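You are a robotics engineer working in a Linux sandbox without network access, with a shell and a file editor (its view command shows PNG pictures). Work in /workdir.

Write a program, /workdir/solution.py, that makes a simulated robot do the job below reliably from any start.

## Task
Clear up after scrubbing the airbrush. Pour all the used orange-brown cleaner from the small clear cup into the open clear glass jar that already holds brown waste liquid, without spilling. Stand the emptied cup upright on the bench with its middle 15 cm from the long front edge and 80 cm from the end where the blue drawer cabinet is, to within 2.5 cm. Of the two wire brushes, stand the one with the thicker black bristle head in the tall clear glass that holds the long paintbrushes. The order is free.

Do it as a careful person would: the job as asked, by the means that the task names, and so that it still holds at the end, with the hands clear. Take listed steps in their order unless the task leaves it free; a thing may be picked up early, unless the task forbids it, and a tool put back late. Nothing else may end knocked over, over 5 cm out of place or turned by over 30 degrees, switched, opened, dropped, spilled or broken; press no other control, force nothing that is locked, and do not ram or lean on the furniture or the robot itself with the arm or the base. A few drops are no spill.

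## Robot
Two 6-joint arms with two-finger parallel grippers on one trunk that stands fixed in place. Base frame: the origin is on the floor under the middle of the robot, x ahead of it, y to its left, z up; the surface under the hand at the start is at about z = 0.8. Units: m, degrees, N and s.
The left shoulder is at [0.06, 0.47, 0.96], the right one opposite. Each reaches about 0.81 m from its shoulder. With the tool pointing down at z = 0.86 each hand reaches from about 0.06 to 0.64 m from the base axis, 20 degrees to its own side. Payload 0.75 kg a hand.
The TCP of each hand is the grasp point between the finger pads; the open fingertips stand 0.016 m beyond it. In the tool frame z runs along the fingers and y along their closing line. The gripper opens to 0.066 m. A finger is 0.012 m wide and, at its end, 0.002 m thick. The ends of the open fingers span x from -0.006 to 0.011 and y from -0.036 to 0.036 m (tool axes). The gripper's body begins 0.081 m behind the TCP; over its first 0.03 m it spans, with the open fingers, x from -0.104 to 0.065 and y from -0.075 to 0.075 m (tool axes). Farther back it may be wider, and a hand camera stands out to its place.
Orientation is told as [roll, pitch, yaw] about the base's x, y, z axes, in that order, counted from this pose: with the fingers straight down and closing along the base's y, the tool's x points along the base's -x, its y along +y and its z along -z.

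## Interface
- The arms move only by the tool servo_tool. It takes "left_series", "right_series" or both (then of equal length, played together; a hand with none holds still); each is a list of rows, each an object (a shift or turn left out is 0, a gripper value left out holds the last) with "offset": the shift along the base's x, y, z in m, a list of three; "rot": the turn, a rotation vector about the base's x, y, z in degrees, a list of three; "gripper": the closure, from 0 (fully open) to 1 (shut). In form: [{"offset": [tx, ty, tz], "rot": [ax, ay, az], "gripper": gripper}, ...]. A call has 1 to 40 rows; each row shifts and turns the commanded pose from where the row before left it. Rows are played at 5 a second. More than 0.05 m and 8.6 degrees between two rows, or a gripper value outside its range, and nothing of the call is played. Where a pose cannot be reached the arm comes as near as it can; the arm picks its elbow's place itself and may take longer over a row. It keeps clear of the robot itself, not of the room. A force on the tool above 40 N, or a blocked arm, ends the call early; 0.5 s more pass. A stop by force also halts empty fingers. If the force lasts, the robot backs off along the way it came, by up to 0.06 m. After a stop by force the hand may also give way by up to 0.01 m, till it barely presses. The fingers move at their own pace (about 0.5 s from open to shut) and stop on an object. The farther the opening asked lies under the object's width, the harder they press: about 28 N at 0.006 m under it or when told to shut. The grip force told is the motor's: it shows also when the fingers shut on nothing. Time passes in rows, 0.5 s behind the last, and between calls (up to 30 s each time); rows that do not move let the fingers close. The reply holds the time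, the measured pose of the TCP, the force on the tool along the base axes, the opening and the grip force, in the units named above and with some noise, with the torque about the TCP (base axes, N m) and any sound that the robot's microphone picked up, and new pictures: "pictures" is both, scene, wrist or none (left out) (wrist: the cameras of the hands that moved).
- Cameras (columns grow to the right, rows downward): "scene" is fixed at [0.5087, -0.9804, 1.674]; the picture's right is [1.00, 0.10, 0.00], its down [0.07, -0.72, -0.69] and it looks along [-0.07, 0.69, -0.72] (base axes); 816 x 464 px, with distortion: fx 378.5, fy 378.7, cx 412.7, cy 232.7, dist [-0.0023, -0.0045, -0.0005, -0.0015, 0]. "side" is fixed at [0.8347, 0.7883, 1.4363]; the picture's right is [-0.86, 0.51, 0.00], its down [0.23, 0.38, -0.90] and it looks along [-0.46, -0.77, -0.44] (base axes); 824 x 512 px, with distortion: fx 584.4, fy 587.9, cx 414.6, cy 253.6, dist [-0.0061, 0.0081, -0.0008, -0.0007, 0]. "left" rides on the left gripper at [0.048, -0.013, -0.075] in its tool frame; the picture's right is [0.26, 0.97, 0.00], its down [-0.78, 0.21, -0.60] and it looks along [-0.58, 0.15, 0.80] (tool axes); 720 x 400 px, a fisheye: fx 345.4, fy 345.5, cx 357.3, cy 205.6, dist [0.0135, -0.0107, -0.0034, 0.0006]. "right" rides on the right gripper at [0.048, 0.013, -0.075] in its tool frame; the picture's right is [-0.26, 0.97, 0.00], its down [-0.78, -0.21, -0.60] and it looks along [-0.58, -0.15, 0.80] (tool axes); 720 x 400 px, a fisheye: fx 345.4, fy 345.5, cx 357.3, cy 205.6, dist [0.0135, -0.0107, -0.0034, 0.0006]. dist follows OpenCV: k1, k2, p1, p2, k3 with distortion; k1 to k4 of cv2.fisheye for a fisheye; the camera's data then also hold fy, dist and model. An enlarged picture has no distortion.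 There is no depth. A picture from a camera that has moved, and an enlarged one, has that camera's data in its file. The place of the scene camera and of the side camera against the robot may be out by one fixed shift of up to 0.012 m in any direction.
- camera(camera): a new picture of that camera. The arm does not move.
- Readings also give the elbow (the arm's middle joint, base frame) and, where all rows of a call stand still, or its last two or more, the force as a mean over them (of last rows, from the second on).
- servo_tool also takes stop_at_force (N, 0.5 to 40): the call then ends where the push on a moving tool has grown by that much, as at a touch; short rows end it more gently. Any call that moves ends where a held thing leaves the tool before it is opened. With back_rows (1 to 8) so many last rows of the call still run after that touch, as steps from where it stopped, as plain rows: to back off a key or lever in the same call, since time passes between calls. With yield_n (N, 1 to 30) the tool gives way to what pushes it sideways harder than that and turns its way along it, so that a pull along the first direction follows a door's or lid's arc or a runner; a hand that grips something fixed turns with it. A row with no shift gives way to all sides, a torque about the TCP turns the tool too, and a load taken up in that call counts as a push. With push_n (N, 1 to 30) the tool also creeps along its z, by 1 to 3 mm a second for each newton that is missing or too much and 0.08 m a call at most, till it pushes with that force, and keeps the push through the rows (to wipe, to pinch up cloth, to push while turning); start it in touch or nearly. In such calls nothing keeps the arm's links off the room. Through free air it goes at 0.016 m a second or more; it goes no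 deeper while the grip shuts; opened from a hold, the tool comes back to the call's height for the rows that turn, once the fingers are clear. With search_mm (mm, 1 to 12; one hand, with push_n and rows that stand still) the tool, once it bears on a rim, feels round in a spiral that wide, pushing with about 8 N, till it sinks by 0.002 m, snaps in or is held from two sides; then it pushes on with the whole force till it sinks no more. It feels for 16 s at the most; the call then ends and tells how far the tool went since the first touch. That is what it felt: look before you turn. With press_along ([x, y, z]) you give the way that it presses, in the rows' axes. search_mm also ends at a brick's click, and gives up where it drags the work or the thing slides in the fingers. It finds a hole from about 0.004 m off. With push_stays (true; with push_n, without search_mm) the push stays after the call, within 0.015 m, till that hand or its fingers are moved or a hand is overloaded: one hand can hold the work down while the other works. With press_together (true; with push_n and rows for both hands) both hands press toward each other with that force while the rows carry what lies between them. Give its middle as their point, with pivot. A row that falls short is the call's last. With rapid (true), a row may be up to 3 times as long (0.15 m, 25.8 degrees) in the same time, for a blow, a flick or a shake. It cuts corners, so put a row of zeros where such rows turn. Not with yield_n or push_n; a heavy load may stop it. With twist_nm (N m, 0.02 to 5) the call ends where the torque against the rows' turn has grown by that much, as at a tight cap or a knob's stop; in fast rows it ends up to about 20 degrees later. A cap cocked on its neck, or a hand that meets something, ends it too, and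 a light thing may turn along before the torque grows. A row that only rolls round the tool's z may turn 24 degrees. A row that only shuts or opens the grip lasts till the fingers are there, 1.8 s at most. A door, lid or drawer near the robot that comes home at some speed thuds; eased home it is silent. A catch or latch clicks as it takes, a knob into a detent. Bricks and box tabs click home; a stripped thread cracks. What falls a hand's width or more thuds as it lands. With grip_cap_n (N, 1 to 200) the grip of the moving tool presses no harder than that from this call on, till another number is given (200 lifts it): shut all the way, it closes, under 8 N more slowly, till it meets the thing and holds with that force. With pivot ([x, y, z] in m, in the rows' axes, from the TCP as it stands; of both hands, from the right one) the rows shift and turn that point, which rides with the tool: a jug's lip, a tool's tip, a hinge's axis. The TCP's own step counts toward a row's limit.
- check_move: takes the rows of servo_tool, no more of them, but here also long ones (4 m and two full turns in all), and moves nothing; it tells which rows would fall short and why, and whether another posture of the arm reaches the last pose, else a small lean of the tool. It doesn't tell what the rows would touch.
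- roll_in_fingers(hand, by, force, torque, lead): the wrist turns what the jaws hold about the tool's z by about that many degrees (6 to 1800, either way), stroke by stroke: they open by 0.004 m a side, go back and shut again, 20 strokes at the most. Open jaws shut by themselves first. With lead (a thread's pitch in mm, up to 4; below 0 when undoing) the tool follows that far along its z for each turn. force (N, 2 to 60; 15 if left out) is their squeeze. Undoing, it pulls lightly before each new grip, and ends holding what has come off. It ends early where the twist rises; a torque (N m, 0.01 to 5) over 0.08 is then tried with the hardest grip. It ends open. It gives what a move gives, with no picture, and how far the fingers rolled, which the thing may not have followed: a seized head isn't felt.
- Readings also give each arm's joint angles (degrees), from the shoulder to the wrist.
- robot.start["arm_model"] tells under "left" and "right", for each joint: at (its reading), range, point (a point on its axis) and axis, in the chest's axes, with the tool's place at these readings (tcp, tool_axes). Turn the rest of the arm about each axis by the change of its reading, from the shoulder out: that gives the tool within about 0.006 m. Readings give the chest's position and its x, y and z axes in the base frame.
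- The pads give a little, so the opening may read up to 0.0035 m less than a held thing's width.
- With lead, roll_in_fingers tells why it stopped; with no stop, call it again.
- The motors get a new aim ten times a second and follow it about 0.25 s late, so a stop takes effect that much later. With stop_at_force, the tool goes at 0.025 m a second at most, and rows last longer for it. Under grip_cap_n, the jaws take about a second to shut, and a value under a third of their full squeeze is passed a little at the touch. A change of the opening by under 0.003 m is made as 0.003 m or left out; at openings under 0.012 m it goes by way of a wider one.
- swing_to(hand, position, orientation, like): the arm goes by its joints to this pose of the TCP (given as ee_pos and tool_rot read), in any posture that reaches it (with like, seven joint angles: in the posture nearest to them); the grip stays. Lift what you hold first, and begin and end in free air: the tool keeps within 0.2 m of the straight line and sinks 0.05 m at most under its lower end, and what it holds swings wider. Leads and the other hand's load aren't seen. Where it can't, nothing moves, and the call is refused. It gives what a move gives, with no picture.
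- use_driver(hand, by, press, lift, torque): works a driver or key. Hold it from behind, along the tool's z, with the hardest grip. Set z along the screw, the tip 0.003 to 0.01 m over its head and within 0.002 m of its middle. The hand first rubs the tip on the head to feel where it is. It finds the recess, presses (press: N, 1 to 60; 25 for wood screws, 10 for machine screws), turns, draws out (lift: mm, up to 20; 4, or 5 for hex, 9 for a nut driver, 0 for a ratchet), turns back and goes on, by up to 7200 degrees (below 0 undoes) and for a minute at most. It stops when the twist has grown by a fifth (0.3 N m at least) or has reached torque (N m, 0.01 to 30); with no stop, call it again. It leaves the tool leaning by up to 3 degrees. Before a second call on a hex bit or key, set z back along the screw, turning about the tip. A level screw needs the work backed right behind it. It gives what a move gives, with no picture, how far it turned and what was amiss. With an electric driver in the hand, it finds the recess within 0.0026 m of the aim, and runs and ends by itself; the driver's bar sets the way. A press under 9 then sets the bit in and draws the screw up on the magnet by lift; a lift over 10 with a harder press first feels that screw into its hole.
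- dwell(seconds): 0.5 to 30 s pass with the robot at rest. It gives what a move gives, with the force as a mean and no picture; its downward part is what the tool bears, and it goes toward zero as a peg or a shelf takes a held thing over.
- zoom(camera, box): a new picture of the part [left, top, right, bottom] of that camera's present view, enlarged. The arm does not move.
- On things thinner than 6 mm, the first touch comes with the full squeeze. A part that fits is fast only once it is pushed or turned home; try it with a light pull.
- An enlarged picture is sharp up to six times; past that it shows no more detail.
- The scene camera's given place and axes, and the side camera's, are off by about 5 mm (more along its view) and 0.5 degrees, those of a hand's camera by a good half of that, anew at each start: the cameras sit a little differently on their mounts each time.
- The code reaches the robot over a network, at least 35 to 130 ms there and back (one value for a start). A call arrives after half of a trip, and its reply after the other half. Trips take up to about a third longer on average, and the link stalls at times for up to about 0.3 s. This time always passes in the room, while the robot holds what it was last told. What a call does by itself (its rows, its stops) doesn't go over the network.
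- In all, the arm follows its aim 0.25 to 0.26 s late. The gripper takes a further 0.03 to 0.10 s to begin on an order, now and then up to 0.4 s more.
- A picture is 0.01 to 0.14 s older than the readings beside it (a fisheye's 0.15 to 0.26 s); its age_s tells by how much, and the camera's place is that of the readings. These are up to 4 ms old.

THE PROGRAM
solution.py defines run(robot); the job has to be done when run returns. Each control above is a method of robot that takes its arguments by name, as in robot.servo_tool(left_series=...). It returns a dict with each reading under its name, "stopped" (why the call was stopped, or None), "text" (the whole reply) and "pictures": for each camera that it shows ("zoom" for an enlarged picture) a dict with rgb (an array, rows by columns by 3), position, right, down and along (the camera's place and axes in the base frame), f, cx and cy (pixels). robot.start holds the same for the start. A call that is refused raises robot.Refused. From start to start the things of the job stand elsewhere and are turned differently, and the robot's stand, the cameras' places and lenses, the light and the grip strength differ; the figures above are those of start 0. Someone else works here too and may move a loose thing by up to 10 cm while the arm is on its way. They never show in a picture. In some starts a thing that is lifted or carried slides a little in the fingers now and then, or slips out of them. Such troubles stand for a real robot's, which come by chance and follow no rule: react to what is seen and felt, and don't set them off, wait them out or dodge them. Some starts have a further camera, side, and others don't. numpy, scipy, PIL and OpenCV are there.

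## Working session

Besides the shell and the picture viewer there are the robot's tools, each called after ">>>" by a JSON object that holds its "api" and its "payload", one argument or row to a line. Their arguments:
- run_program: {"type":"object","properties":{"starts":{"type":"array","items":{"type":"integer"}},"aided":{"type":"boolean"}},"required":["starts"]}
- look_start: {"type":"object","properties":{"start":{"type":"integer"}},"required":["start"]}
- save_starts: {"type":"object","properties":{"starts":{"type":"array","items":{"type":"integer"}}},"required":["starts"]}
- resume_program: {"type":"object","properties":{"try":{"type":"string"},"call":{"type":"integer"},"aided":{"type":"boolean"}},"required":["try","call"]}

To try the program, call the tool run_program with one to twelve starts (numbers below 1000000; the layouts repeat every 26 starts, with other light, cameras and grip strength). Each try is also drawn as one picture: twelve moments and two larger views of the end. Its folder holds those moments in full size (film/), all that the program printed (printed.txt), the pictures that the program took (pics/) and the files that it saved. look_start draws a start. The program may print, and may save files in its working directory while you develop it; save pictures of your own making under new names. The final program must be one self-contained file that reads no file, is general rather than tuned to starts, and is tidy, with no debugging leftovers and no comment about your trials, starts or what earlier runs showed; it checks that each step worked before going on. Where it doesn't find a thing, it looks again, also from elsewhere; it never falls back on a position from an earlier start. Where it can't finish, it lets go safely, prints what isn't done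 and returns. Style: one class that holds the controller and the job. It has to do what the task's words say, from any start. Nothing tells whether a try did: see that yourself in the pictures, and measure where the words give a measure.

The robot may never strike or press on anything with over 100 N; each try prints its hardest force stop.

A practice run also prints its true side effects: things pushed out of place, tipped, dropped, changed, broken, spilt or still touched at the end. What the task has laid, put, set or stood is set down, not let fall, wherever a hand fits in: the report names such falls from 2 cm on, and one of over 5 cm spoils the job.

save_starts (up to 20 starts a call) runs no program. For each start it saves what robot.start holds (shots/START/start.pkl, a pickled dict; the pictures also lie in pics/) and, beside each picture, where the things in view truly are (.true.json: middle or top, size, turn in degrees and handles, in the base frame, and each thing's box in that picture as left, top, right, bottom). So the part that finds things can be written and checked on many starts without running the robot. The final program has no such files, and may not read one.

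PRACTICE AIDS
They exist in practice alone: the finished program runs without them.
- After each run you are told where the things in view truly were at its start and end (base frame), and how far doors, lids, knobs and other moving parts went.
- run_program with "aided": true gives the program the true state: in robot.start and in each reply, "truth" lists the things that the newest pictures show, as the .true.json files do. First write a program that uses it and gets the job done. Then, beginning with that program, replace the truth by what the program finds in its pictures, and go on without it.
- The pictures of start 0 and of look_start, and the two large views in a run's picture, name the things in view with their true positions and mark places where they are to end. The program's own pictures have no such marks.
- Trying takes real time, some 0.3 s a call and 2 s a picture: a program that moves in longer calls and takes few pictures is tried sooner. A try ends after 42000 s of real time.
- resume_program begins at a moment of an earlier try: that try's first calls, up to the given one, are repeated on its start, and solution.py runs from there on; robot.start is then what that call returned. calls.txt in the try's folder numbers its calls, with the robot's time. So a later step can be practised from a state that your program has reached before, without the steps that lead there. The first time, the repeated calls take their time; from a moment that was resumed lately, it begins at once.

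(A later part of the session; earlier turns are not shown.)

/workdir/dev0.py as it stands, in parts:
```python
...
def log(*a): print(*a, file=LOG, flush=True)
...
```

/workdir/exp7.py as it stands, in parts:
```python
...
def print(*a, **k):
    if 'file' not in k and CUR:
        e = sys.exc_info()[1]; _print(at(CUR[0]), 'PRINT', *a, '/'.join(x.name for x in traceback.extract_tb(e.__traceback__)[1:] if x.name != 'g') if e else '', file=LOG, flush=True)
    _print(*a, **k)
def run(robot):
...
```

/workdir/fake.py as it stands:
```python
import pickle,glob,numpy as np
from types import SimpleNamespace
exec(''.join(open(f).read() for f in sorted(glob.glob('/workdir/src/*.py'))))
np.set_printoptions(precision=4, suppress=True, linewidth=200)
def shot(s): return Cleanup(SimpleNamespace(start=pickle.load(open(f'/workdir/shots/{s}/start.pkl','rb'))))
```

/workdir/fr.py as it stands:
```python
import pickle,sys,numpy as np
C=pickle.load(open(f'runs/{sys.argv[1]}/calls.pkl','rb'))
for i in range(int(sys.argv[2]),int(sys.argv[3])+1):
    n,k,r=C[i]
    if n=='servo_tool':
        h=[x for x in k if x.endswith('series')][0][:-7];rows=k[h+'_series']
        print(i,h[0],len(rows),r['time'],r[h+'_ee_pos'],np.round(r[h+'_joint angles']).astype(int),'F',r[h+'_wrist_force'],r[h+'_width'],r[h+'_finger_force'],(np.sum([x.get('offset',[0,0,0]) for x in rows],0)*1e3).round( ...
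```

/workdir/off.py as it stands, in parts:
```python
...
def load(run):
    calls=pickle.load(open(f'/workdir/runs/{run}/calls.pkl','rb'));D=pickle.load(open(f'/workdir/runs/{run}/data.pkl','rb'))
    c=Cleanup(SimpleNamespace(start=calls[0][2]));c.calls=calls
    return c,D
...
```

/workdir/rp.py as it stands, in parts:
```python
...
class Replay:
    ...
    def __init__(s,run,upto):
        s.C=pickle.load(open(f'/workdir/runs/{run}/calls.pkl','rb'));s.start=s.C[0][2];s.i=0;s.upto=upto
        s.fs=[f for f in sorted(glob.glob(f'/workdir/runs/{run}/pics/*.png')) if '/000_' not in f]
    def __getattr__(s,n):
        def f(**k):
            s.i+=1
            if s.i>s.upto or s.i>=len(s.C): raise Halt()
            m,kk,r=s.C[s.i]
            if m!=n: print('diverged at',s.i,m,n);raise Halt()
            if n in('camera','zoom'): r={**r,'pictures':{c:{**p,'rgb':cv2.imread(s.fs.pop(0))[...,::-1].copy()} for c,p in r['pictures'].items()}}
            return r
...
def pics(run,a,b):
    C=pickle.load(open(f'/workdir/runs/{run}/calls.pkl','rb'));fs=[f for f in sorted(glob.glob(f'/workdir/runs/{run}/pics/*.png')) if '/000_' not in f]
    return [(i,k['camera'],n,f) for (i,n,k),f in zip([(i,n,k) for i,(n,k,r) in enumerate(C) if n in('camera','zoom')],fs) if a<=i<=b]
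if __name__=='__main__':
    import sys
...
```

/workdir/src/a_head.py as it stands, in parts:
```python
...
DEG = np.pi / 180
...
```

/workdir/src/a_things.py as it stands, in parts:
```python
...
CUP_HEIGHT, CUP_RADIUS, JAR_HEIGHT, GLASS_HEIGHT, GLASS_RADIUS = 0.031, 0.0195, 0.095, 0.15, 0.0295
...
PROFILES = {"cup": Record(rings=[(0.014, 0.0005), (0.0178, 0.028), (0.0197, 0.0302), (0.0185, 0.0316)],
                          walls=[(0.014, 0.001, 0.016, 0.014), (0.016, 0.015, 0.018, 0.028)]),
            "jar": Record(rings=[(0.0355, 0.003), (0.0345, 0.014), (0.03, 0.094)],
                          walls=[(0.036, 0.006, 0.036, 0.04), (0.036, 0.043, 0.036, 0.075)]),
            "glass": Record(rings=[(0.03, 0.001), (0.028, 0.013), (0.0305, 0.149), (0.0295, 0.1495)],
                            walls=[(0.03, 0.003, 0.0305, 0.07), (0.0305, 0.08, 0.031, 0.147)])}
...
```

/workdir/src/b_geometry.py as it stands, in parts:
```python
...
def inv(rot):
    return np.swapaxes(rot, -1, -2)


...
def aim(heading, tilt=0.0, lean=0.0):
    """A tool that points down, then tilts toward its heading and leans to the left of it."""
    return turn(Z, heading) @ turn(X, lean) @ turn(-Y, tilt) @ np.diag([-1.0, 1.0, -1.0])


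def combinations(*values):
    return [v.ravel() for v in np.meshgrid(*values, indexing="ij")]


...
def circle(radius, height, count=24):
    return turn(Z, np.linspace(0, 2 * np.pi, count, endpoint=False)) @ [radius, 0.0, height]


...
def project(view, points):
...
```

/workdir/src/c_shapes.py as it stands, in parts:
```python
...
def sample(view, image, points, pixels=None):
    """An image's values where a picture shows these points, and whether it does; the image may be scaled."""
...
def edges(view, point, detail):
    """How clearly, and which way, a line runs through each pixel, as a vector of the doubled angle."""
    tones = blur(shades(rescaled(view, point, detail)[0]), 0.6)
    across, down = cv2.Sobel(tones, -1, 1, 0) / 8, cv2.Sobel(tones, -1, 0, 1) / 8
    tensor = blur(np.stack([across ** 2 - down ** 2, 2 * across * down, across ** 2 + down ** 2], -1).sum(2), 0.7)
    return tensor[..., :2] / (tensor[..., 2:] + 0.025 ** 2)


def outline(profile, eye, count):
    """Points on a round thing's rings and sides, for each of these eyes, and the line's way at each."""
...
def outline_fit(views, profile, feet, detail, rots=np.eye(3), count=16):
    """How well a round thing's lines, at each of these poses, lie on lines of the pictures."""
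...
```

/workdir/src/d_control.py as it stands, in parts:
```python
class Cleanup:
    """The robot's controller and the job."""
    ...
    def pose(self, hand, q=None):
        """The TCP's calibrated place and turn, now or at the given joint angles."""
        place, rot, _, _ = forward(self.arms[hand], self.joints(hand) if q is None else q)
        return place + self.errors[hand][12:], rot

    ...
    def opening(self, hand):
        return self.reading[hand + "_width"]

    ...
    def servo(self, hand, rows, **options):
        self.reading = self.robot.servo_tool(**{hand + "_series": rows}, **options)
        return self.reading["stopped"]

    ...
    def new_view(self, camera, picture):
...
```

>>> {"api": "run_program", "payload": {
  "starts": [53,60,68,37]
}}

```text
start 53: the program ran to its end; ended at 627 s after 424 calls; force stops 0; side effects: none; picture: runs/014_start53/film.png
truly, at the start (base frame, m): small plastic cup middle [0.667, -0.102, 0.816], turned -90.0 degrees; waste jar middle [0.47, -0.263, 0.847], turned 89.0 degrees; front bench strip top [0.38, -0.1, 0.8], turned -90.0 degrees; big cleaning brush middle [0.412, 0.0, 0.804], turned -90.0 degrees; tall glass middle [0.373, 0.141, 0.875], turned -173.0 degrees; art brush middle [0.354, 0.132, 0.926], turned -155.0 degrees; art brush middle [0.361, 0.123, 0.926], turned -123.0 degrees; art brush middle [0.379, 0.12, 0.926], turned -75.0 degrees; art brush middle [0.388, 0.128, 0.924], turned -79.0 degrees
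truly, at the end (base frame, m): small plastic cup middle [0.388, -0.096, 0.816], turned -100.0 degrees; waste jar middle [0.47, -0.263, 0.847], turned 89.0 degrees; front bench strip top [0.38, -0.1, 0.8], turned -90.0 degrees; big cleaning brush middle [0.373, 0.14, 0.854], turned 40.0 degrees; tall glass middle [0.373, 0.141, 0.875], turned -173.0 degrees; art brush middle [0.354, 0.132, 0.926], turned -155.0 degrees; art brush middle [0.361, 0.123, 0.926], turned -125.0 degrees; art brush middle [0.388, 0.128, 0.924], turned -79.0 degrees; art brush middle [0.379, 0.12, 0.926], turned -72.0 degrees; waste jar cap middle [0.58, -0.44, 0.806], turned -90.0 degrees; spray trigger middle [0.675, 0.5, 0.897], slid to -0.0 (shut 0.0, open 0.003)
truly, parts that move: pliers handle turns from 0 (shut) to 28 (open) degrees: -0 at the start, -0 to -0 on the way, -0 at the end; turntable plate turns from 0 (shut) to 360 (open) degrees: 0 at the start, 0 to 0 on the way, 0 at the end; regulator knob turns from 0 (shut) to 280 (open) degrees: 0 at the start, 0 to 0 on the way, 0 at the end; spray trigger slides from 0 (shut) to 3 (open) mm: -0 at the start, -0 to -0 on the way, -0 at the end; soft side of the wash bottle slides from 0 (shut) to 5 (open) mm: -0 at the start, -0 to -0 on the way, -0 at the end
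Trouble: the brush could not be turned for the glass.
The job is done.

start 60: the program ran to its end; ended at 418 s after 260 calls; force stops 0; side effects: none; picture: runs/014_start60/film.png
truly, at the start (base frame, m): small plastic cup middle [0.617, -0.152, 0.816], turned -90.0 degrees; waste jar middle [0.427, -0.275, 0.847], turned -162.0 degrees; front bench strip top [0.33, -0.15, 0.8], turned -90.0 degrees; big cleaning brush middle [0.362, -0.05, 0.804], turned -90.0 degrees; tall glass middle [0.307, 0.138, 0.875], turned 57.0 degrees; art brush middle [0.301, 0.159, 0.926], turned 107.0 degrees; art brush middle [0.312, 0.158, 0.926], turned 75.0 degrees; art brush middle [0.287, 0.147, 0.926], turned 155.0 degrees; art brush middle [0.287, 0.135, 0.924], turned 151.0 degrees; spray trigger middle [0.625, 0.45, 0.897], slid to -0.0 (shut 0.0, open 0.003); whole airbrush middle [0.614, 0.45, 0.877], turned -90.0 degrees
truly, at the end (base frame, m): small plastic cup middle [0.337, -0.153, 0.816], turned -80.0 degrees; waste jar middle [0.427, -0.275, 0.847], turned -162.0 degrees; front bench strip top [0.33, -0.15, 0.8], turned -90.0 degrees; big cleaning brush middle [0.31, 0.137, 0.855], turned 145.0 degrees; tall glass middle [0.307, 0.138, 0.875], turned 57.0 degrees; art brush middle [0.301, 0.159, 0.926], turned 107.0 degrees; art brush middle [0.312, 0.159, 0.926], turned 77.0 degrees; art brush middle [0.287, 0.147, 0.926], turned 155.0 degrees; art brush middle [0.287, 0.135, 0.924], turned 151.0 degrees; waste jar cap middle [0.53, -0.49, 0.806], turned -90.0 degrees; spray trigger middle [0.625, 0.45, 0.897], slid to -0.0 (shut 0.0, open 0.003); whole airbrush middle [0.614, 0.45, 0.877], turned -90.0 degrees; air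 hose middle [0.595, 0.448, 0.813]
truly, parts that move: spray trigger slides from 0 (shut) to 3 (open) mm: -0 at the start, -0 to -0 on the way, -0 at the end; pliers handle turns from 0 (shut) to 28 (open) degrees: -0 at the start, -0 to -0 on the way, -0 at the end; turntable plate turns from 0 (shut) to 360 (open) degrees: 0 at the start, 0 to 0 on the way, 0 at the end; regulator knob turns from 0 (shut) to 280 (open) degrees: 0 at the start, 0 to 0 on the way, 0 at the end; compressor power key slides from 0 (shut) to 2 (open) mm: -0 at the start, -0 to -0 on the way, -0 at the end
The job is done.

start 68: the program ran to its end; ended at 490 s after 320 calls; force stops 0; side effects: none; picture: runs/014_start68/film.png
truly, at the start (base frame, m): small plastic cup middle [0.617, -0.102, 0.816], turned -90.0 degrees; waste jar middle [0.353, -0.24, 0.847], turned -105.0 degrees; front bench strip top [0.33, -0.1, 0.8], turned -90.0 degrees; big cleaning brush middle [0.362, 0.0, 0.804], turned -90.0 degrees; tall glass middle [0.392, 0.072, 0.875], turned -96.0 degrees; art brush middle [0.396, 0.052, 0.926], turned -78.0 degrees; art brush middle [0.407, 0.057, 0.926], turned -47.0 degrees; art brush middle [0.408, 0.084, 0.924], turned -2.0 degrees; art brush middle [0.414, 0.073, 0.926], turned 1.0 degrees; airbrush handle middle [0.557, -0.026, 0.806], turned -6.0 degrees; small cleaning brush middle [0.574, -0.167, 0.803], turned -51.0 degrees
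truly, at the end (base frame, m): small plastic cup middle [0.338, -0.101, 0.816], turned -134.0 degrees; waste jar middle [0.353, -0.24, 0.847], turned -105.0 degrees; front bench strip top [0.33, -0.1, 0.8], turned -90.0 degrees; big cleaning brush middle [0.391, 0.073, 0.855], turned -78.0 degrees; tall glass middle [0.392, 0.072, 0.875], turned -96.0 degrees; waste jar cap middle [0.53, -0.44, 0.806], turned -90.0 degrees; spray trigger middle [0.625, 0.5, 0.897], slid to -0.0 (shut 0.0, open 0.003); whole airbrush middle [0.614, 0.5, 0.877], turned -90.0 degrees; air hose middle [0.595, 0.498, 0.813]; art brush middle [0.408, 0.084, 0.924], turned -2.0 degrees
truly, parts that move: pliers handle turns from 0 (shut) to 28 (open) degrees: -0 at the start, -0 to -0 on the way, -0 at the end; soft side of the wash bottle slides from 0 (shut) to 5 (open) mm: -0 at the start, -0 to -0 on the way, -0 at the end; turntable plate turns from 0 (shut) to 360 (open) degrees: 0 at the start, 0 to 0 on the way, 0 at the end; regulator knob turns from 0 (shut) to 280 (open) degrees: 0 at the start, 0 to 0 on the way, 0 at the end; spray trigger slides from 0 (shut) to 3 (open) mm: -0 at the start, -0 to -0 on the way, -0 at the end; compressor power key slides from 0 (shut) to 2 (open) mm: -0 at the start, -0 to -0 on the way, -0 at the end; drain lever turns from 0 (shut) to 90 (open) degrees: -0 at the start, -0 to -0 on the way, -0 at the end
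Trouble: the cup does not look empty.
Trouble: the cup does not look empty.
The job is done.

start 37: the program ran to its end; ended at 435 s after 268 calls; force stops 0; side effects: none; picture: runs/014_start37/film.png
truly, at the start (base frame, m): small plastic cup middle [0.617, -0.152, 0.816], turned -90.0 degrees; waste jar middle [0.423, -0.256, 0.847], turned -22.0 degrees; front bench strip top [0.33, -0.15, 0.8], turned -90.0 degrees; big cleaning brush middle [0.362, -0.05, 0.804], turned -90.0 degrees; tall glass middle [0.442, 0.114, 0.875], turned -57.0 degrees; art brush middle [0.447, 0.133, 0.924], turned 37.0 degrees; whole airbrush middle [0.615, 0.45, 0.877], turned -90.0 degrees; art brush middle [0.459, 0.128, 0.926], turned 41.0 degrees; art brush middle [0.458, 0.101, 0.926], turned -39.0 degrees
truly, at the end (base frame, m): small plastic cup middle [0.336, -0.148, 0.816], turned -110.0 degrees; waste jar middle [0.423, -0.256, 0.847], turned -22.0 degrees; front bench strip top [0.33, -0.15, 0.8], turned -90.0 degrees; big cleaning brush middle [0.458, 0.121, 0.863], turned 30.0 degrees; tall glass middle [0.442, 0.114, 0.875], turned -57.0 degrees; waste jar cap middle [0.53, -0.49, 0.806], turned -90.0 degrees; spray trigger middle [0.625, 0.45, 0.897], slid to -0.0 (shut 0.0, open 0.003); whole airbrush middle [0.615, 0.45, 0.877], turned -90.0 degrees; art brush middle [0.447, 0.133, 0.924], turned 37.0 degrees; art brush middle [0.459, 0.129, 0.926], turned 42.0 degrees; air hose middle [0.595, 0.447, 0.813]; art brush middle [0.463, 0.111, 0.926], turned -8.0 degrees
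truly, parts that move: pliers handle turns from 0 (shut) to 28 (open) degrees: -0 at the start, -0 to -0 on the way, -0 at the end; soft side of the wash bottle slides from 0 (shut) to 5 (open) mm: -0 at the start, -0 to -0 on the way, -0 at the end; turntable plate turns from 0 (shut) to 360 (open) degrees: 0 at the start, 0 to 0 on the way, 0 at the end; regulator knob turns from 0 (shut) to 280 (open) degrees: 0 at the start, 0 to 0 on the way, 0 at the end; spray trigger slides from 0 (shut) to 3 (open) mm: -0 at the start, -0 to -0 on the way, -0 at the end
The job is done.
```

```bash
cd /workdir && rm -rf runs/013_*
grep -v "wire\|likely" runs/014_start53/log.txt | cut -c1-150 | head -24; grep "wire" runs/014_start53/log.txt | tr -d '\n'; echo; grep -h "cup in hand" runs/014_start*/log.txt | cut -c1-75
```

```text
[62 t92] examine jar None [ 468. -267.] -> [ 469. -266.] : sc [ 468. -266.] 0.68 | si [ 468. -266.] 0.66 | ri [ 468. -265.] 0.70 | le [ 474. -273.] 0.
[66 t92] examine glass None [373. 137.] -> [374. 136.] : sc [373. 137.] 0.65 | si [375. 131.] 0.49 | ri [373. 139.] 0.52 | le [376. 135.] 0.56
     sides [192 198 204 210 228 234 240 276 282 288 294 300 306 312 318]
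[70 t92] examine cup None [ 664. -107.] -> [ 666. -103.] : sc [665. -98.] 0.46 | si [ 665. -108.] 0.64 | ri [ 665. -106.] 0.56 | le [ 673. -111.] 0.63
[74 t92] examine brush None [445.  -5.] -> [445.  -4.] : sc [446.  -3.] 0.76 | si [446.  -9.] 0.73 | ri [445.  -3.] 0.75 | le [446.  -5.] 0.47
[90 t180] examine brush right [445.  -4.] -> [445.  -5.] : sc [445.  -4.] 0.72 | si [447. -10.] 0.70 | ri [445.  -5.] 0.74 | le [443.  -1.] 0.44
[95 t182] examine brush right [445.  -5.] -> [444.  -4.] : sc [445.  -4.] 0.71 | si [446. -10.] 0.69 | ri [444.  -4.] 0.82 | le [444.  -2.] 0.44
[105 t200] seized right brush [-760.  -19.  569.] tilt 0 z 0 w 0.0078
[114 t227] release right [-14. -87. 899.] tilt 0 z 0 w 0.0078
[121 t234] examine brush right [380. -60.] -> [377. -60.] : sc [379. -59.] 0.54 | si [378. -65.] 0.84 | ri [377. -60.] 0.84 | le [378. -74.] 0.48
[133 t246] examine brush right [377. -60.] -> [377. -61.] : sc [378. -60.] 0.73 | si [378. -65.] 0.84 | ri [378. -61.] 0.72 | le [376. -70.] 0.33
[138 t248] examine brush right [377. -61.] -> [378. -61.] : sc [376. -68.] 0.45 | si [378. -65.] 0.83 | ri [378. -61.] 0.71 | le [376. -70.] 0.33
[144 t261] seized right brush [368. -80. 856.] tilt 0 z 0 w 0.0078
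[149 t269] release right [374. -55. 822.] tilt 0 z 0 w 0.0078
[156 t277] examine brush right [380. -60.] -> [379. -62.] : sc [374. -62.] 0.53 | si [379. -66.] 0.84 | ri [379. -62.] 0.76 | le [394. -44.] 0.49
[168 t287] examine brush right [379. -62.] -> [379. -62.] : sc [379. -62.] 0.74 | si [379. -67.] 0.83 | ri [379. -62.] 0.75 | le [376. -78.] 0.32
[175 t291] examine brush right [379. -62.] -> [379. -63.] : sc [376. -72.] 0.48 | si [379. -67.] 0.84 | ri [379. -63.] 0.74 | le [376. -74.] 0.32
[185 t309] seized right brush [375. -60. 854.] tilt 0 z 0 w 0.0078
[189 t316] release right [372. -55. 821.] tilt 0 z 0 w 0.0078
[196 t323] examine brush right [380. -60.] -> [379. -58.] : sc [379. -55.] 0.52 | si [380. -62.] 0.84 | ri [379. -58.] 0.77 | le [396. -45.] 0.50
[196 t323] PRINT Trouble: the brush could not be turned for the glass. stand_brush/fetch_brush
[209 t336] examine brush right [379. -58.] -> [379. -58.] : sc [380. -57.] 0.74 | si [380. -62.] 0.84 | ri [379. -58.] 0.76 | le [394. -46.] 0.49
[216 t342] examine brush right [379. -58.] -> [380. -59.] : sc [380. -68.] 0.50 | si [380. -62.] 0.85 | ri [380. -58.] 0.73 | le [394. -46.] 0.49
[225 t357] seized right brush [376. -77. 855.] tilt 0 z 0 w 0.0075
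     wire 179     wire 179     wire 180     wire -24     wire -24     wire -23     wire -23     wire -22     wire -21     wire -22     wire -23     wire -22     wire -22     wire -22     wire -23     wire -22     wire -22     wire -21
[217 t364] cup in hand [-1.  0.  1.] 40 0.66 floor 0.36 [1010.  265.  275.]
[228 t376] cup in hand [-1.5  0.   2. ] 40 0.63 floor 0.34 [ 947. -231.  44
[243 t394] cup in hand [-3.5 -2.   9. ] 45 0.54 floor 0.75 [ 944. -186.  45
[250 t404] cup in hand [-3.5  0.   8. ] 43 0.51 floor 0.87 [856.  94. 340.]
[368 t544] cup in hand [1. 0. 3.] 40 0.66 floor 0.41 [970. 418. 308.] tilt 
[379 t556] cup in hand [1.5 0.5 2. ] 39 0.60 floor 0.36 [ 277.  259. 1041.]
[394 t575] cup in hand [1. 0. 2.] 40 0.56 floor 0.83 [ 236.  247. 1046.] ti
[400 t586] cup in hand [1.5 0.5 3. ] 40 0.62 floor 0.87 [798. 233. 437.] ti
[209 t345] cup in hand [-1.  0.  2.] 40 0.64 floor 0.36 [1011.  257.  267.]
[220 t357] cup in hand [-1.   0.   1.5] 40 0.60 floor 0.30 [ 924. -321.  46
[234 t374] cup in hand [-0.5  0.5  1.5] 40 0.51 floor 0.89 [ 923. -265.  47
[242 t387] cup in hand [-3.   0.5  8. ] 44 0.48 floor 0.82 [751. 260. 476.]
[214 t364] cup in hand [0.  1.  3.5] 41 0.37 floor 0.28 [942. 402. 333.] ti
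[225 t376] cup in hand [-0.5  1.   5. ] 41 0.42 floor 0.23 [ 940. -104.  44
[240 t394] cup in hand [-4.  1.  9.] 50 0.40 floor 0.51 [933. -70. 451.] ti
[252 t402] cup in hand [4. 1. 5.] 29 0.37 floor 0.47 [ 986. -113.  309.] ti
[267 t421] cup in hand [ 1.   0.  -2.5] 35 0.33 floor 0.45 [ 808. -146.  64
[279 t429] cup in hand [ 5.  1. -2.] 29 0.42 floor 0.59 [ 857. -184.  561.]
[294 t447] cup in hand [ 2.   0.  -5.5] 41 0.53 floor 0.89 [ 810. -149.  62
[302 t459] cup in hand [ 2.5  0.5 -8. ] 33 0.53 floor 0.81 [819. 107. 407.]
```

```bash
cd /workdir && cat > cih.py <<'EOF'
# cup-in-hand pictures of all logged runs, with the camera in the tool's frame
from fake import *
import rp,re,os
def items(run):
    C=pickle.load(open(f'runs/{run}/calls.pkl','rb'));L=open(f'runs/{run}/log.txt').read();P={i:f for i,_,_,f in rp.pics(run,0,9999)}
    c=Cleanup(SimpleNamespace(start=C[0][2]));m=re.search(r'err right \[(.*?)\] \[(.*?)\]',L);c.errors['right'][:]=np.r_[np.array(m[1].split(),float)*DEG,np.array(m[2].split(),float)/1e3];o=[]
    for m in re.finditer(r'\[(\d+) t\d+\] cup in hand \[(.*?)\] (\d+) (.*)',L):
        i=int(m[1]);c.reading=[r for n,k,r in C[:i] if n in('servo_tool','dwell')][-1]
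        v=c.new_view('right',{**C[i][2]['pictures']['zoom'],'rgb':cv2.imread(P[i])[...,::-1].copy()});p,R=c.pose('right');v.place=(v.place-p)@R;v.rot=R.T@v.rot;v.free=None
        o.append(Record(run=run,i=i,v=v,est=np.r_[np.array(m[2].split(),float)/1e3,int(m[3])*DEG],w=c.opening('right'),R=R,txt=m[4]))
    return o
def draw(it,seat,tag=''):
    I=it.v.rgb[...,::-1].copy();R=inv(aim(0.,seat[3]));foot=seat[:3]-CUP_HEIGHT*R[:,2]
    for u in project(it.v,foot+outline(PROFILES['cup'],((it.v.place-foot)@R)[None],10)[0][0]@R.T): cv2.circle(I,(int(u[0]),int(u[1])),3,(0,255,0),-1)
    cv2.putText(I,f'{it.run[9:]} {it.i} {tag}',(5,40),0,1.3,(0,255,255),2);return I
def sheet(I,cols,w,f='v/a.png'):
    I=[cv2.resize(i,(w,w),interpolation=cv2.INTER_AREA) for i in I];I+=[0*I[0]]*(-len(I)%cols);cv2.imwrite(f,np.vstack([np.hstack(I[k:k+cols]) for k in range(0,len(I),cols)]))
if __name__=='__main__':
    A=items('014_start68')[:4]+items('014_start37')
    sheet([draw(a,a.est) for a in A],4,480)
EOF
python3 cih.py
```

```text
(no output)
```

View /workdir/v/a.png

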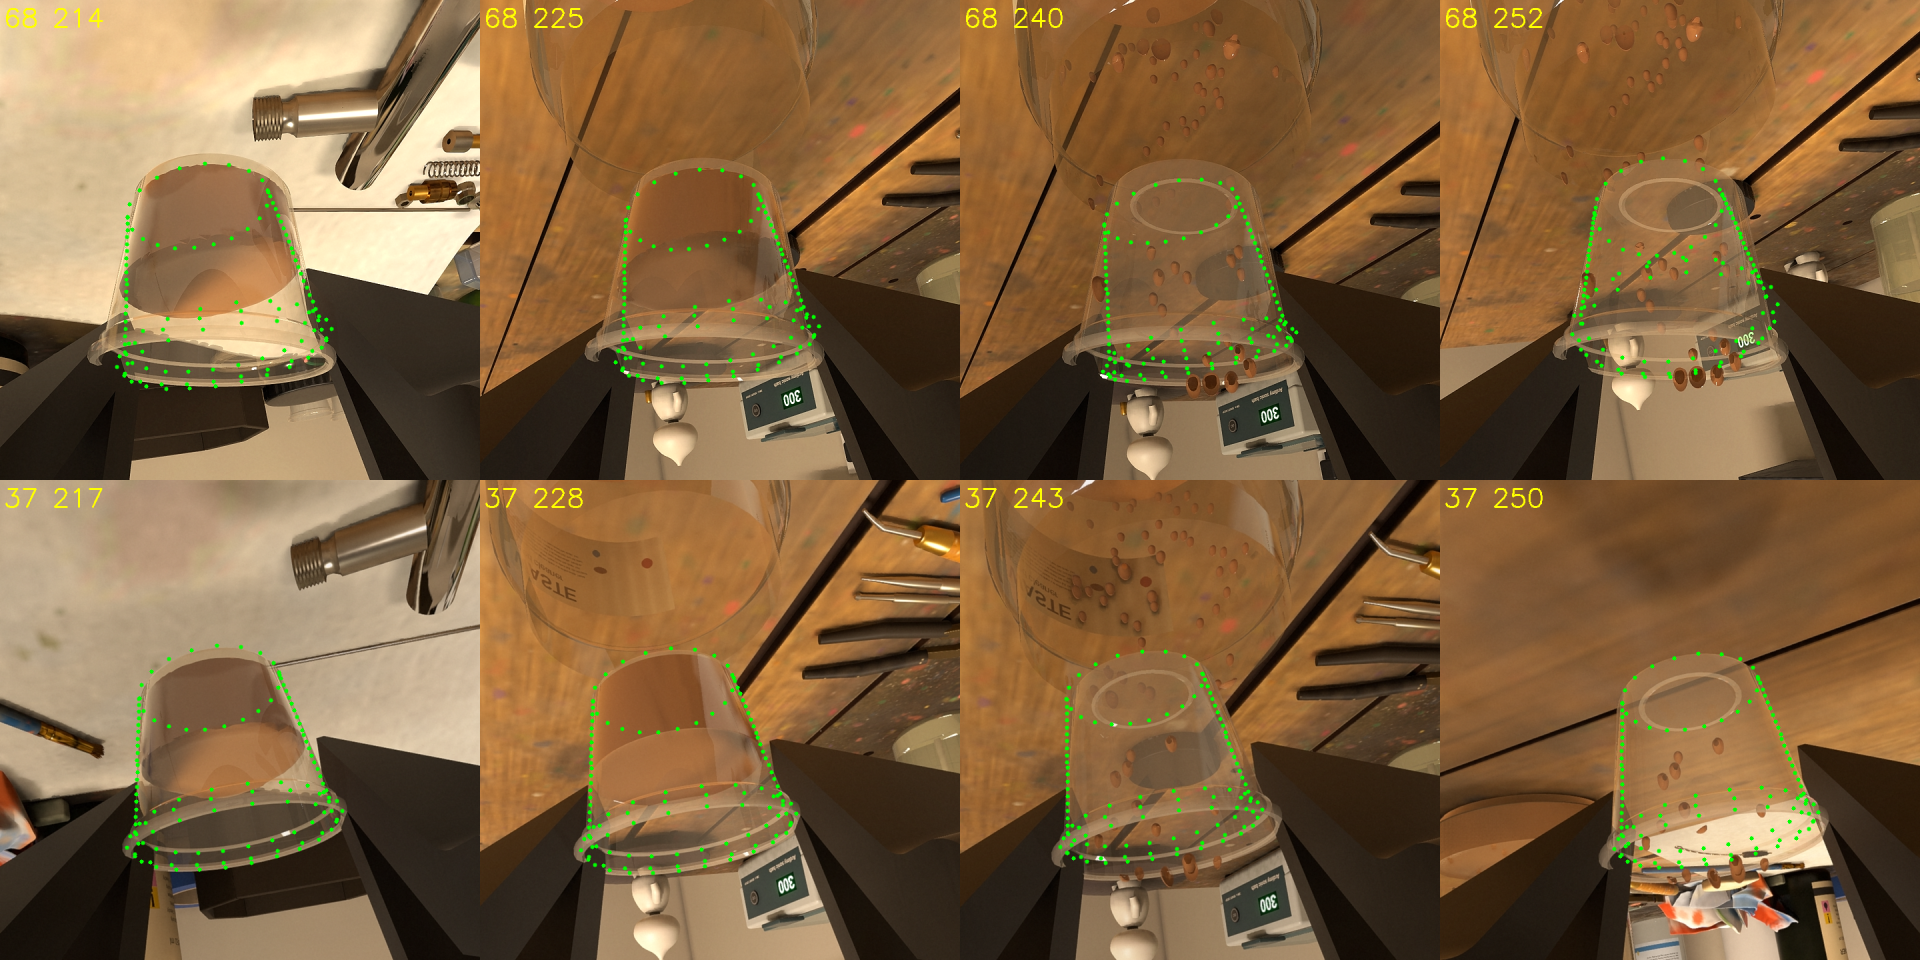

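```bash
cd /workdir && grep "examine cup\|seized right cup\|err" runs/014_start68/log.txt | cut -c1-190;grep "err right" runs/014_start37/log.txt; python3 fr.py 014_start68 203 213 | cut -c1-150; cat > t22.py <<'EOF'
from cih import *
import time
A=sum([items(r) for r in ['014_start68','014_start37','014_start53','014_start60']+[f'009_start{k}' for k in(4,5,7,8,9,10)]],[])
pickle.dump(A,open('v/cih.pkl','wb'))
EOF
python3 t22.py; cat > t23.py <<'EOF'
from cih import *
A=pickle.load(open('v/cih.pkl','rb'))
def rots(s): return inv(aim(0.,s[...,3],s[...,4]))
def score(it,s,detail,P=PROFILES['cup']):
    R=rots(s);return outline_fit([it.v],P,s[:,:3]-CUP_HEIGHT*R[...,2],detail,R)[0][0]
def fit(it,P=PROFILES['cup'],seed=0):
    g=np.random.default_rng(seed);S=np.array([[.001,0,.003,42*DEG,0]]);sp=np.array([.005,.002,.005,.15,.08])
    for k in range(9):
        f=.68**k;S=np.vstack([S,S[g.integers(len(S),size=2500)]+g.normal(size=(2500,5))*sp*f]);sc=score(it,S,max(.0003,.001*f),P);o=np.argsort(-sc)[:40];S=S[o]
    return S[0],sc[o[0]]
def draw(it,s,tag='',P=PROFILES['cup']):
    I=it.v.rgb[...,::-1].copy();R=rots(s);foot=s[:3]-CUP_HEIGHT*R[:,2]
    for u in project(it.v,foot+outline(P,((it.v.place-foot)@R)[None],8)[0][0]@R.T): cv2.circle(I,(int(u[0]),int(u[1])),2,(0,255,0),-1)
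    cv2.putText(I,f'{it.run[9:]} {it.i} {tag}',(95,200),0,1.,(0,255,255),2);return I[160:640,90:570]
if __name__=='__main__':
    I=[]
    for a in A[:12]:
        s,sc=fit(a);print(a.run[9:],a.i,(s[:3]*1e3).round(1),(s[3:]/DEG).round(),round(sc,2),a.w);I.append(draw(a,s))
    sheet([I[k] for k in(0,1,2,7,8,11)],3,620)
EOF
python3 t23.py
```

```text
[70 t92] examine cup None [ 621. -110.] -> [ 622. -109.] : sc [ 622. -114.] 0.52 | si [ 622. -110.] 0.58 | ri [ 618. -110.] 0.54 | le [ 621. -104.] 0.61
[197 t343] examine cup right [ 622. -109.] -> [ 622. -110.] : sc [ 622. -113.] 0.48 | si [ 623. -109.] 0.57 | ri [ 621. -110.] 0.54 | le [ 626. -115.] 0.58
[206 t351] examine cup right [ 622. -110.] -> [ 622. -110.] : sc [ 621. -112.] 0.45 | si [ 622. -110.] 0.56 | ri [ 622. -110.] 0.50 | le [ 626. -114.] 0.52
[213 t364] seized right cup [942. 402. 333.] tilt 0 z 0 w 0.035
[315 t477] examine cup right [ 344. -107.] -> [ 342. -108.] : sc [ 344. -110.] 0.66 | si [ 341. -108.] 0.53 | ri [ 342. -107.] 0.85 | le [ 344. -109.] 0.57
  err right [ 1.5  0.1 -0.2 -6.2  0.5  2.3  0.2 -0.   0.2] [ 1.7  0.8 -1.3  0.6  2.4 -1. ]
  err left [ 0.   0.3  0.1  0.8 -2.7  1.4 -0.3 -0.1 -0.1] [ 1.5 -1.4 -4.9 -0.5 -2.2 -0. ]
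  err right [ 0.5  0.1  0.  -2.6  0.5 -4.9 -0.1 -0.2 -0.2] [ 2.  -0.9 -3.4  0.5  1.5 -0.7]
207 r 4 353.3 [0.6228, -0.117, 0.8559] [32 46  0 69  1 23  6] F [-20.0, -11.0, 2.1] 0.0559 0.2 [ 12.5   3.7 -31. ] 
208 r 2 354.3 [0.6231, -0.1172, 0.854] [32 46  0 68  2 23  4] F [-19.7, -11.5, 1.1] 0.0559 0.1 [ 0.6  0.2 -1.9] 
209 r 6 356.1 [0.6239, -0.1172, 0.8377] [32 48  0 69  2 21  4] F [4.5, 3.5, 5.1] 0.0559 0.1 [ -2.6   0.9 -21.3] 
210 r 2 357.0 [0.6236, -0.1182, 0.8337] [32 48  0 69  1 21  5] F [-17.7, -11.6, 3.0] 0.0559 0.0 [1.4 0.6 0.9] 
211 r 2 358.0 [0.6233, -0.1175, 0.8344] [32 48  0 69 -1 21  7] F [-10.1, -8.1, -2.1] 0.0559 0.0 [ 2.8  2.4 15. ] 
212 r 8 361.6 [0.624, -0.1159, 0.8366] [32 48  0 68  0 21  6] F [-3.4, -1.5, -1.1] 0.035 7.1 [0. 0. 0.] 
213 r 7 363.6 [0.623, -0.1141, 0.8751] [32 45  0 66  1 27  5] F [0.2, 0.9, -9.8] 0.035 6.0 [-0.9  1.9 55.4] 
68 214 [ 2.7 -1.  -1.8] [ 42. -11.] 0.62 0.035
68 225 [ 2.7 -1.3 -1.2] [ 42. -11.] 0.64 0.035
68 240 [ 1.1 -1.9  4.6] [ 47. -11.] 0.56 0.035
68 252 [ 2.9 -1.2 -1.4] [ 42. -11.] 0.52 0.035
68 267 [ 3.3  0.5 -4. ] [41. -6.] 0.58 0.0346
68 279 [ 2.7 -0.1 -3.1] [41. -7.] 0.63 0.0346
68 294 [ 2.   0.1 -5.4] [41. -0.] 0.55 0.0334
68 302 [  0.8  -0.9 -11.1] [29. -3.] 0.52 0.0327
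37 217 [-1.2 -0.3  0.9] [39. -1.] 0.68 0.0355
37 228 [-1.3  0.5  1.5] [40.  2.] 0.65 0.0355
37 243 [-4.1 -0.9 10.3] [44.  1.] 0.57 0.0355
37 250 [-1.5 -0.1  1.6] [40. -1.] 0.58 0.0355
```

View /workdir/v/a.png

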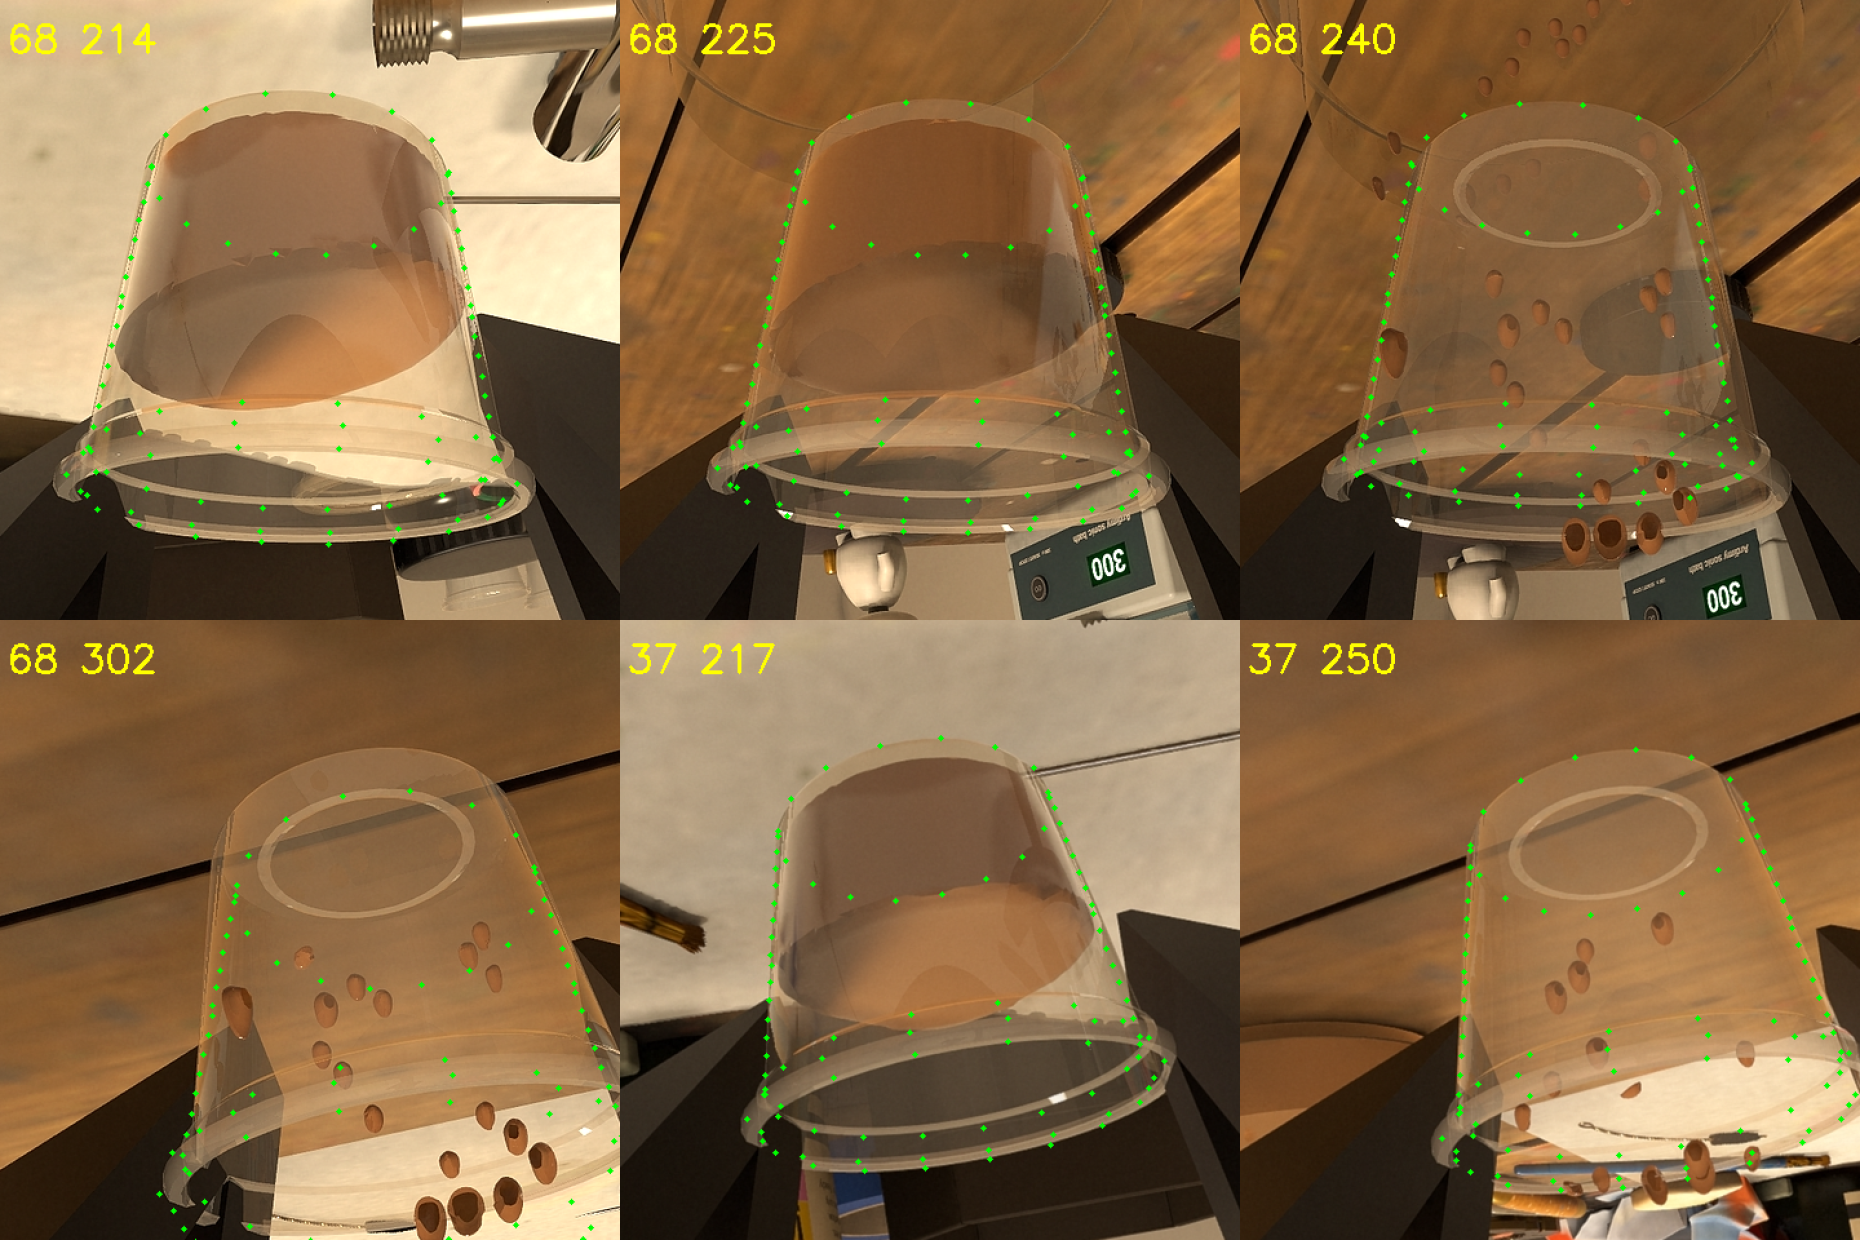

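```bash
cd /workdir && cat > t24.py <<'EOF'
from t23 import *
# seats from the first (full) picture of runs in which the opening stayed the same
G={}
for a in A: G.setdefault(a.run,[]).append(a)
good=[]
for r,L in G.items():
    s,sc=fit(L[1])
    for a in L:
        if a.w==L[1].w: good.append((a,s))
pickle.dump(good,open('v/good.pkl','wb'))
rs,zs=np.arange(.007,.0225,.0002),np.arange(-.002,.035,.0002);M=np.zeros((len(zs),len(rs)));u=circle(1,0,60)
for a,s in good:
    R=rots(s);foot=s[:3]-CUP_HEIGHT*R[:,2];L=edges(a.v,foot,.00015)
    P=foot+(rs[None,:,None,None]*u+zs[:,None,None,None]*Z)@R.T;px=project(a.v,P);d=project(a.v,P+.001*np.cross(Z,u)@R.T)-px;uu,vv=d[...,0],d[...,1];l,_=sample(a.v,L,P,px)
    M+=((l[...,0]*(vv*vv-uu*uu)-2*l[...,1]*uu*vv)/(uu*uu+vv*vv)).mean(-1)/len(good)
pk=(M==cv2.dilate(M,np.ones((3,3))))&(M>.25)
print(len(good),[(round(rs[j]*1e3,1),round(zs[i]*1e3,1),round(M[i,j],2)) for i,j in np.argwhere(pk)])
for dr in np.arange(-.0015,.0012,.0002):
    print(round(dr*1e3,1),[round(np.mean([score(a,s[None],.00015,Record(rings=[(.001,0)],walls=[(.014+.14*z0+dr,z0,.014+.14*z1+dr,z1)]*10))[0] for a,s in good]),2) for z0,z1 in((.002,.01),(.018,.026))])
EOF
python3 t24.py | sed 's/np.float64//g'
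```

```text
35 [((12.8), (-0.6), (0.36)), ((9.6), (0.8), (0.32)), ((9.2), (1.0), (0.32)), ((16.4), (16.6), (0.26)), ((15.8), (17.2), (0.27)), ((18.0), (27.6), (0.45)), ((16.2), (28.2), (0.38)), ((15.0), (28.4), (0.39)), ((15.6), (28.4), (0.39)), ((14.4), (28.6), (0.39)), ((13.6), (29.0), (0.4)), ((10.6), (29.6), (0.31)), ((10.2), (29.8), (0.31)), ((8.2), (30.4), (0.26)), ((20.4), (30.8), (0.43)), ((18.6), (31.8), (0.48)), ((16.4), (32.4), (0.26)), ((14.6), (32.8), (0.26)), ((9.6), (34.0), (0.27)), ((7.8), (34.4), (0.3))]
-1.5 [(0.37), (0.16)]
-1.3 [(0.39), (0.18)]
-1.1 [(0.43), (0.21)]
-0.9 [(0.5), (0.25)]
-0.7 [(0.54), (0.29)]
-0.5 [(0.6), (0.33)]
-0.3 [(0.64), (0.41)]
-0.1 [(0.64), (0.5)]
0.1 [(0.58), (0.53)]
0.3 [(0.43), (0.5)]
0.5 [(0.26), (0.44)]
0.7 [(0.09), (0.36)]
0.9 [(-0.02), (0.27)]
1.1 [(-0.07), (0.19)]
```

```bash
cd /workdir && cat > t25.py <<'EOF'
from t23 import *
good=[g for g in pickle.load(open('v/good.pkl','rb'))][::2]
x=np.array([9.2,1,10.1,1, 13.5,0, 18,27.6, 20.4,29.8, 20.4,31.2, 18.6,31.8, 17.9,31.2, 14.,17.7, 13.2,16.9])/1e3
def prof(x): return Record(rings=[tuple(p) for p in x[:-4].reshape(-1,2)],walls=[(x[-4],.002,x[-3],.026),(x[-2],.002,x[-1],.026)])
import fake
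E={}
_e=fake.edges
def edges(v,p,d):
    if (id(v),d) not in E: E[id(v),d]=_e(v,p,d)
    return E[id(v),d]
fake.edges=edges
g=np.random.default_rng(0);S=[s for a,s in good]
for it in range(5):
    for n,(a,_) in enumerate(good):
        for f in(1,.5,.25,.12):
            C=np.vstack([S[n],S[n]+g.normal(size=(300,5))*np.array([.0006,.0005,.0012,.025,.02])*f]);S[n]=C[score(a,C,.00015,prof(x)).argmax()]
    tot=lambda x:np.mean([score(a,s[None],.00015,prof(x))[0] for (a,_),s in zip(good,S)])
    for k in range(0,len(x),2):
        C=np.repeat(x[None],25,0);C[:,k:k+2]+=np.transpose(combinations(range(-2,3),range(-2,3)))*.00015;x=C[np.argmax([tot(c) for c in C])]
    print(round(tot(x),3),(x*1e3).round(1),flush=True)
print([round(float(np.mean([score(a,s[None],.00015,Record(rings=[r],walls=[]))[0] for (a,_),s in zip(good,S)])),2) for r in prof(x).rings])
sheet([draw(good[k][0],S[k],'',prof(x)) for k in(1,3)],2,900)
EOF
python3 t25.py
```

```text
0.495 [ 8.9  1.  10.   1.  13.4 -0.2 18.  27.6 20.2 30.1 20.4 31.2 18.9 31.7 18.2 31.3 14.2 17.8 13.5 17.2]
0.533 [ 8.7  1.  10.   1.  13.2 -0.2 18.  27.6 20.2 30.1 20.4 31.  18.9 31.7 18.5 31.5 14.2 18.  13.8 17.5]
0.552 [ 8.7  1.  10.   1.  13.2 -0.2 18.  27.6 20.2 30.1 20.4 31.  18.9 31.7 18.8 31.6 14.2 18.  14.1 17.8]
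0.562 [ 8.7  1.2 10.   1.2 13.2 -0.2 18.  27.6 20.2 30.1 20.4 31.  18.9 31.7 19.  31.6 14.2 18.  14.1 18. ]
0.568 [ 8.7  1.2 10.   1.2 13.2 -0.2 18.  27.6 20.2 30.1 20.4 31.  18.9 31.7 19.  31.6 14.2 18.  14.1 18. ]
[0.4, 0.4, 0.44, 0.56, 0.56, 0.47, 0.66, 0.66]
```

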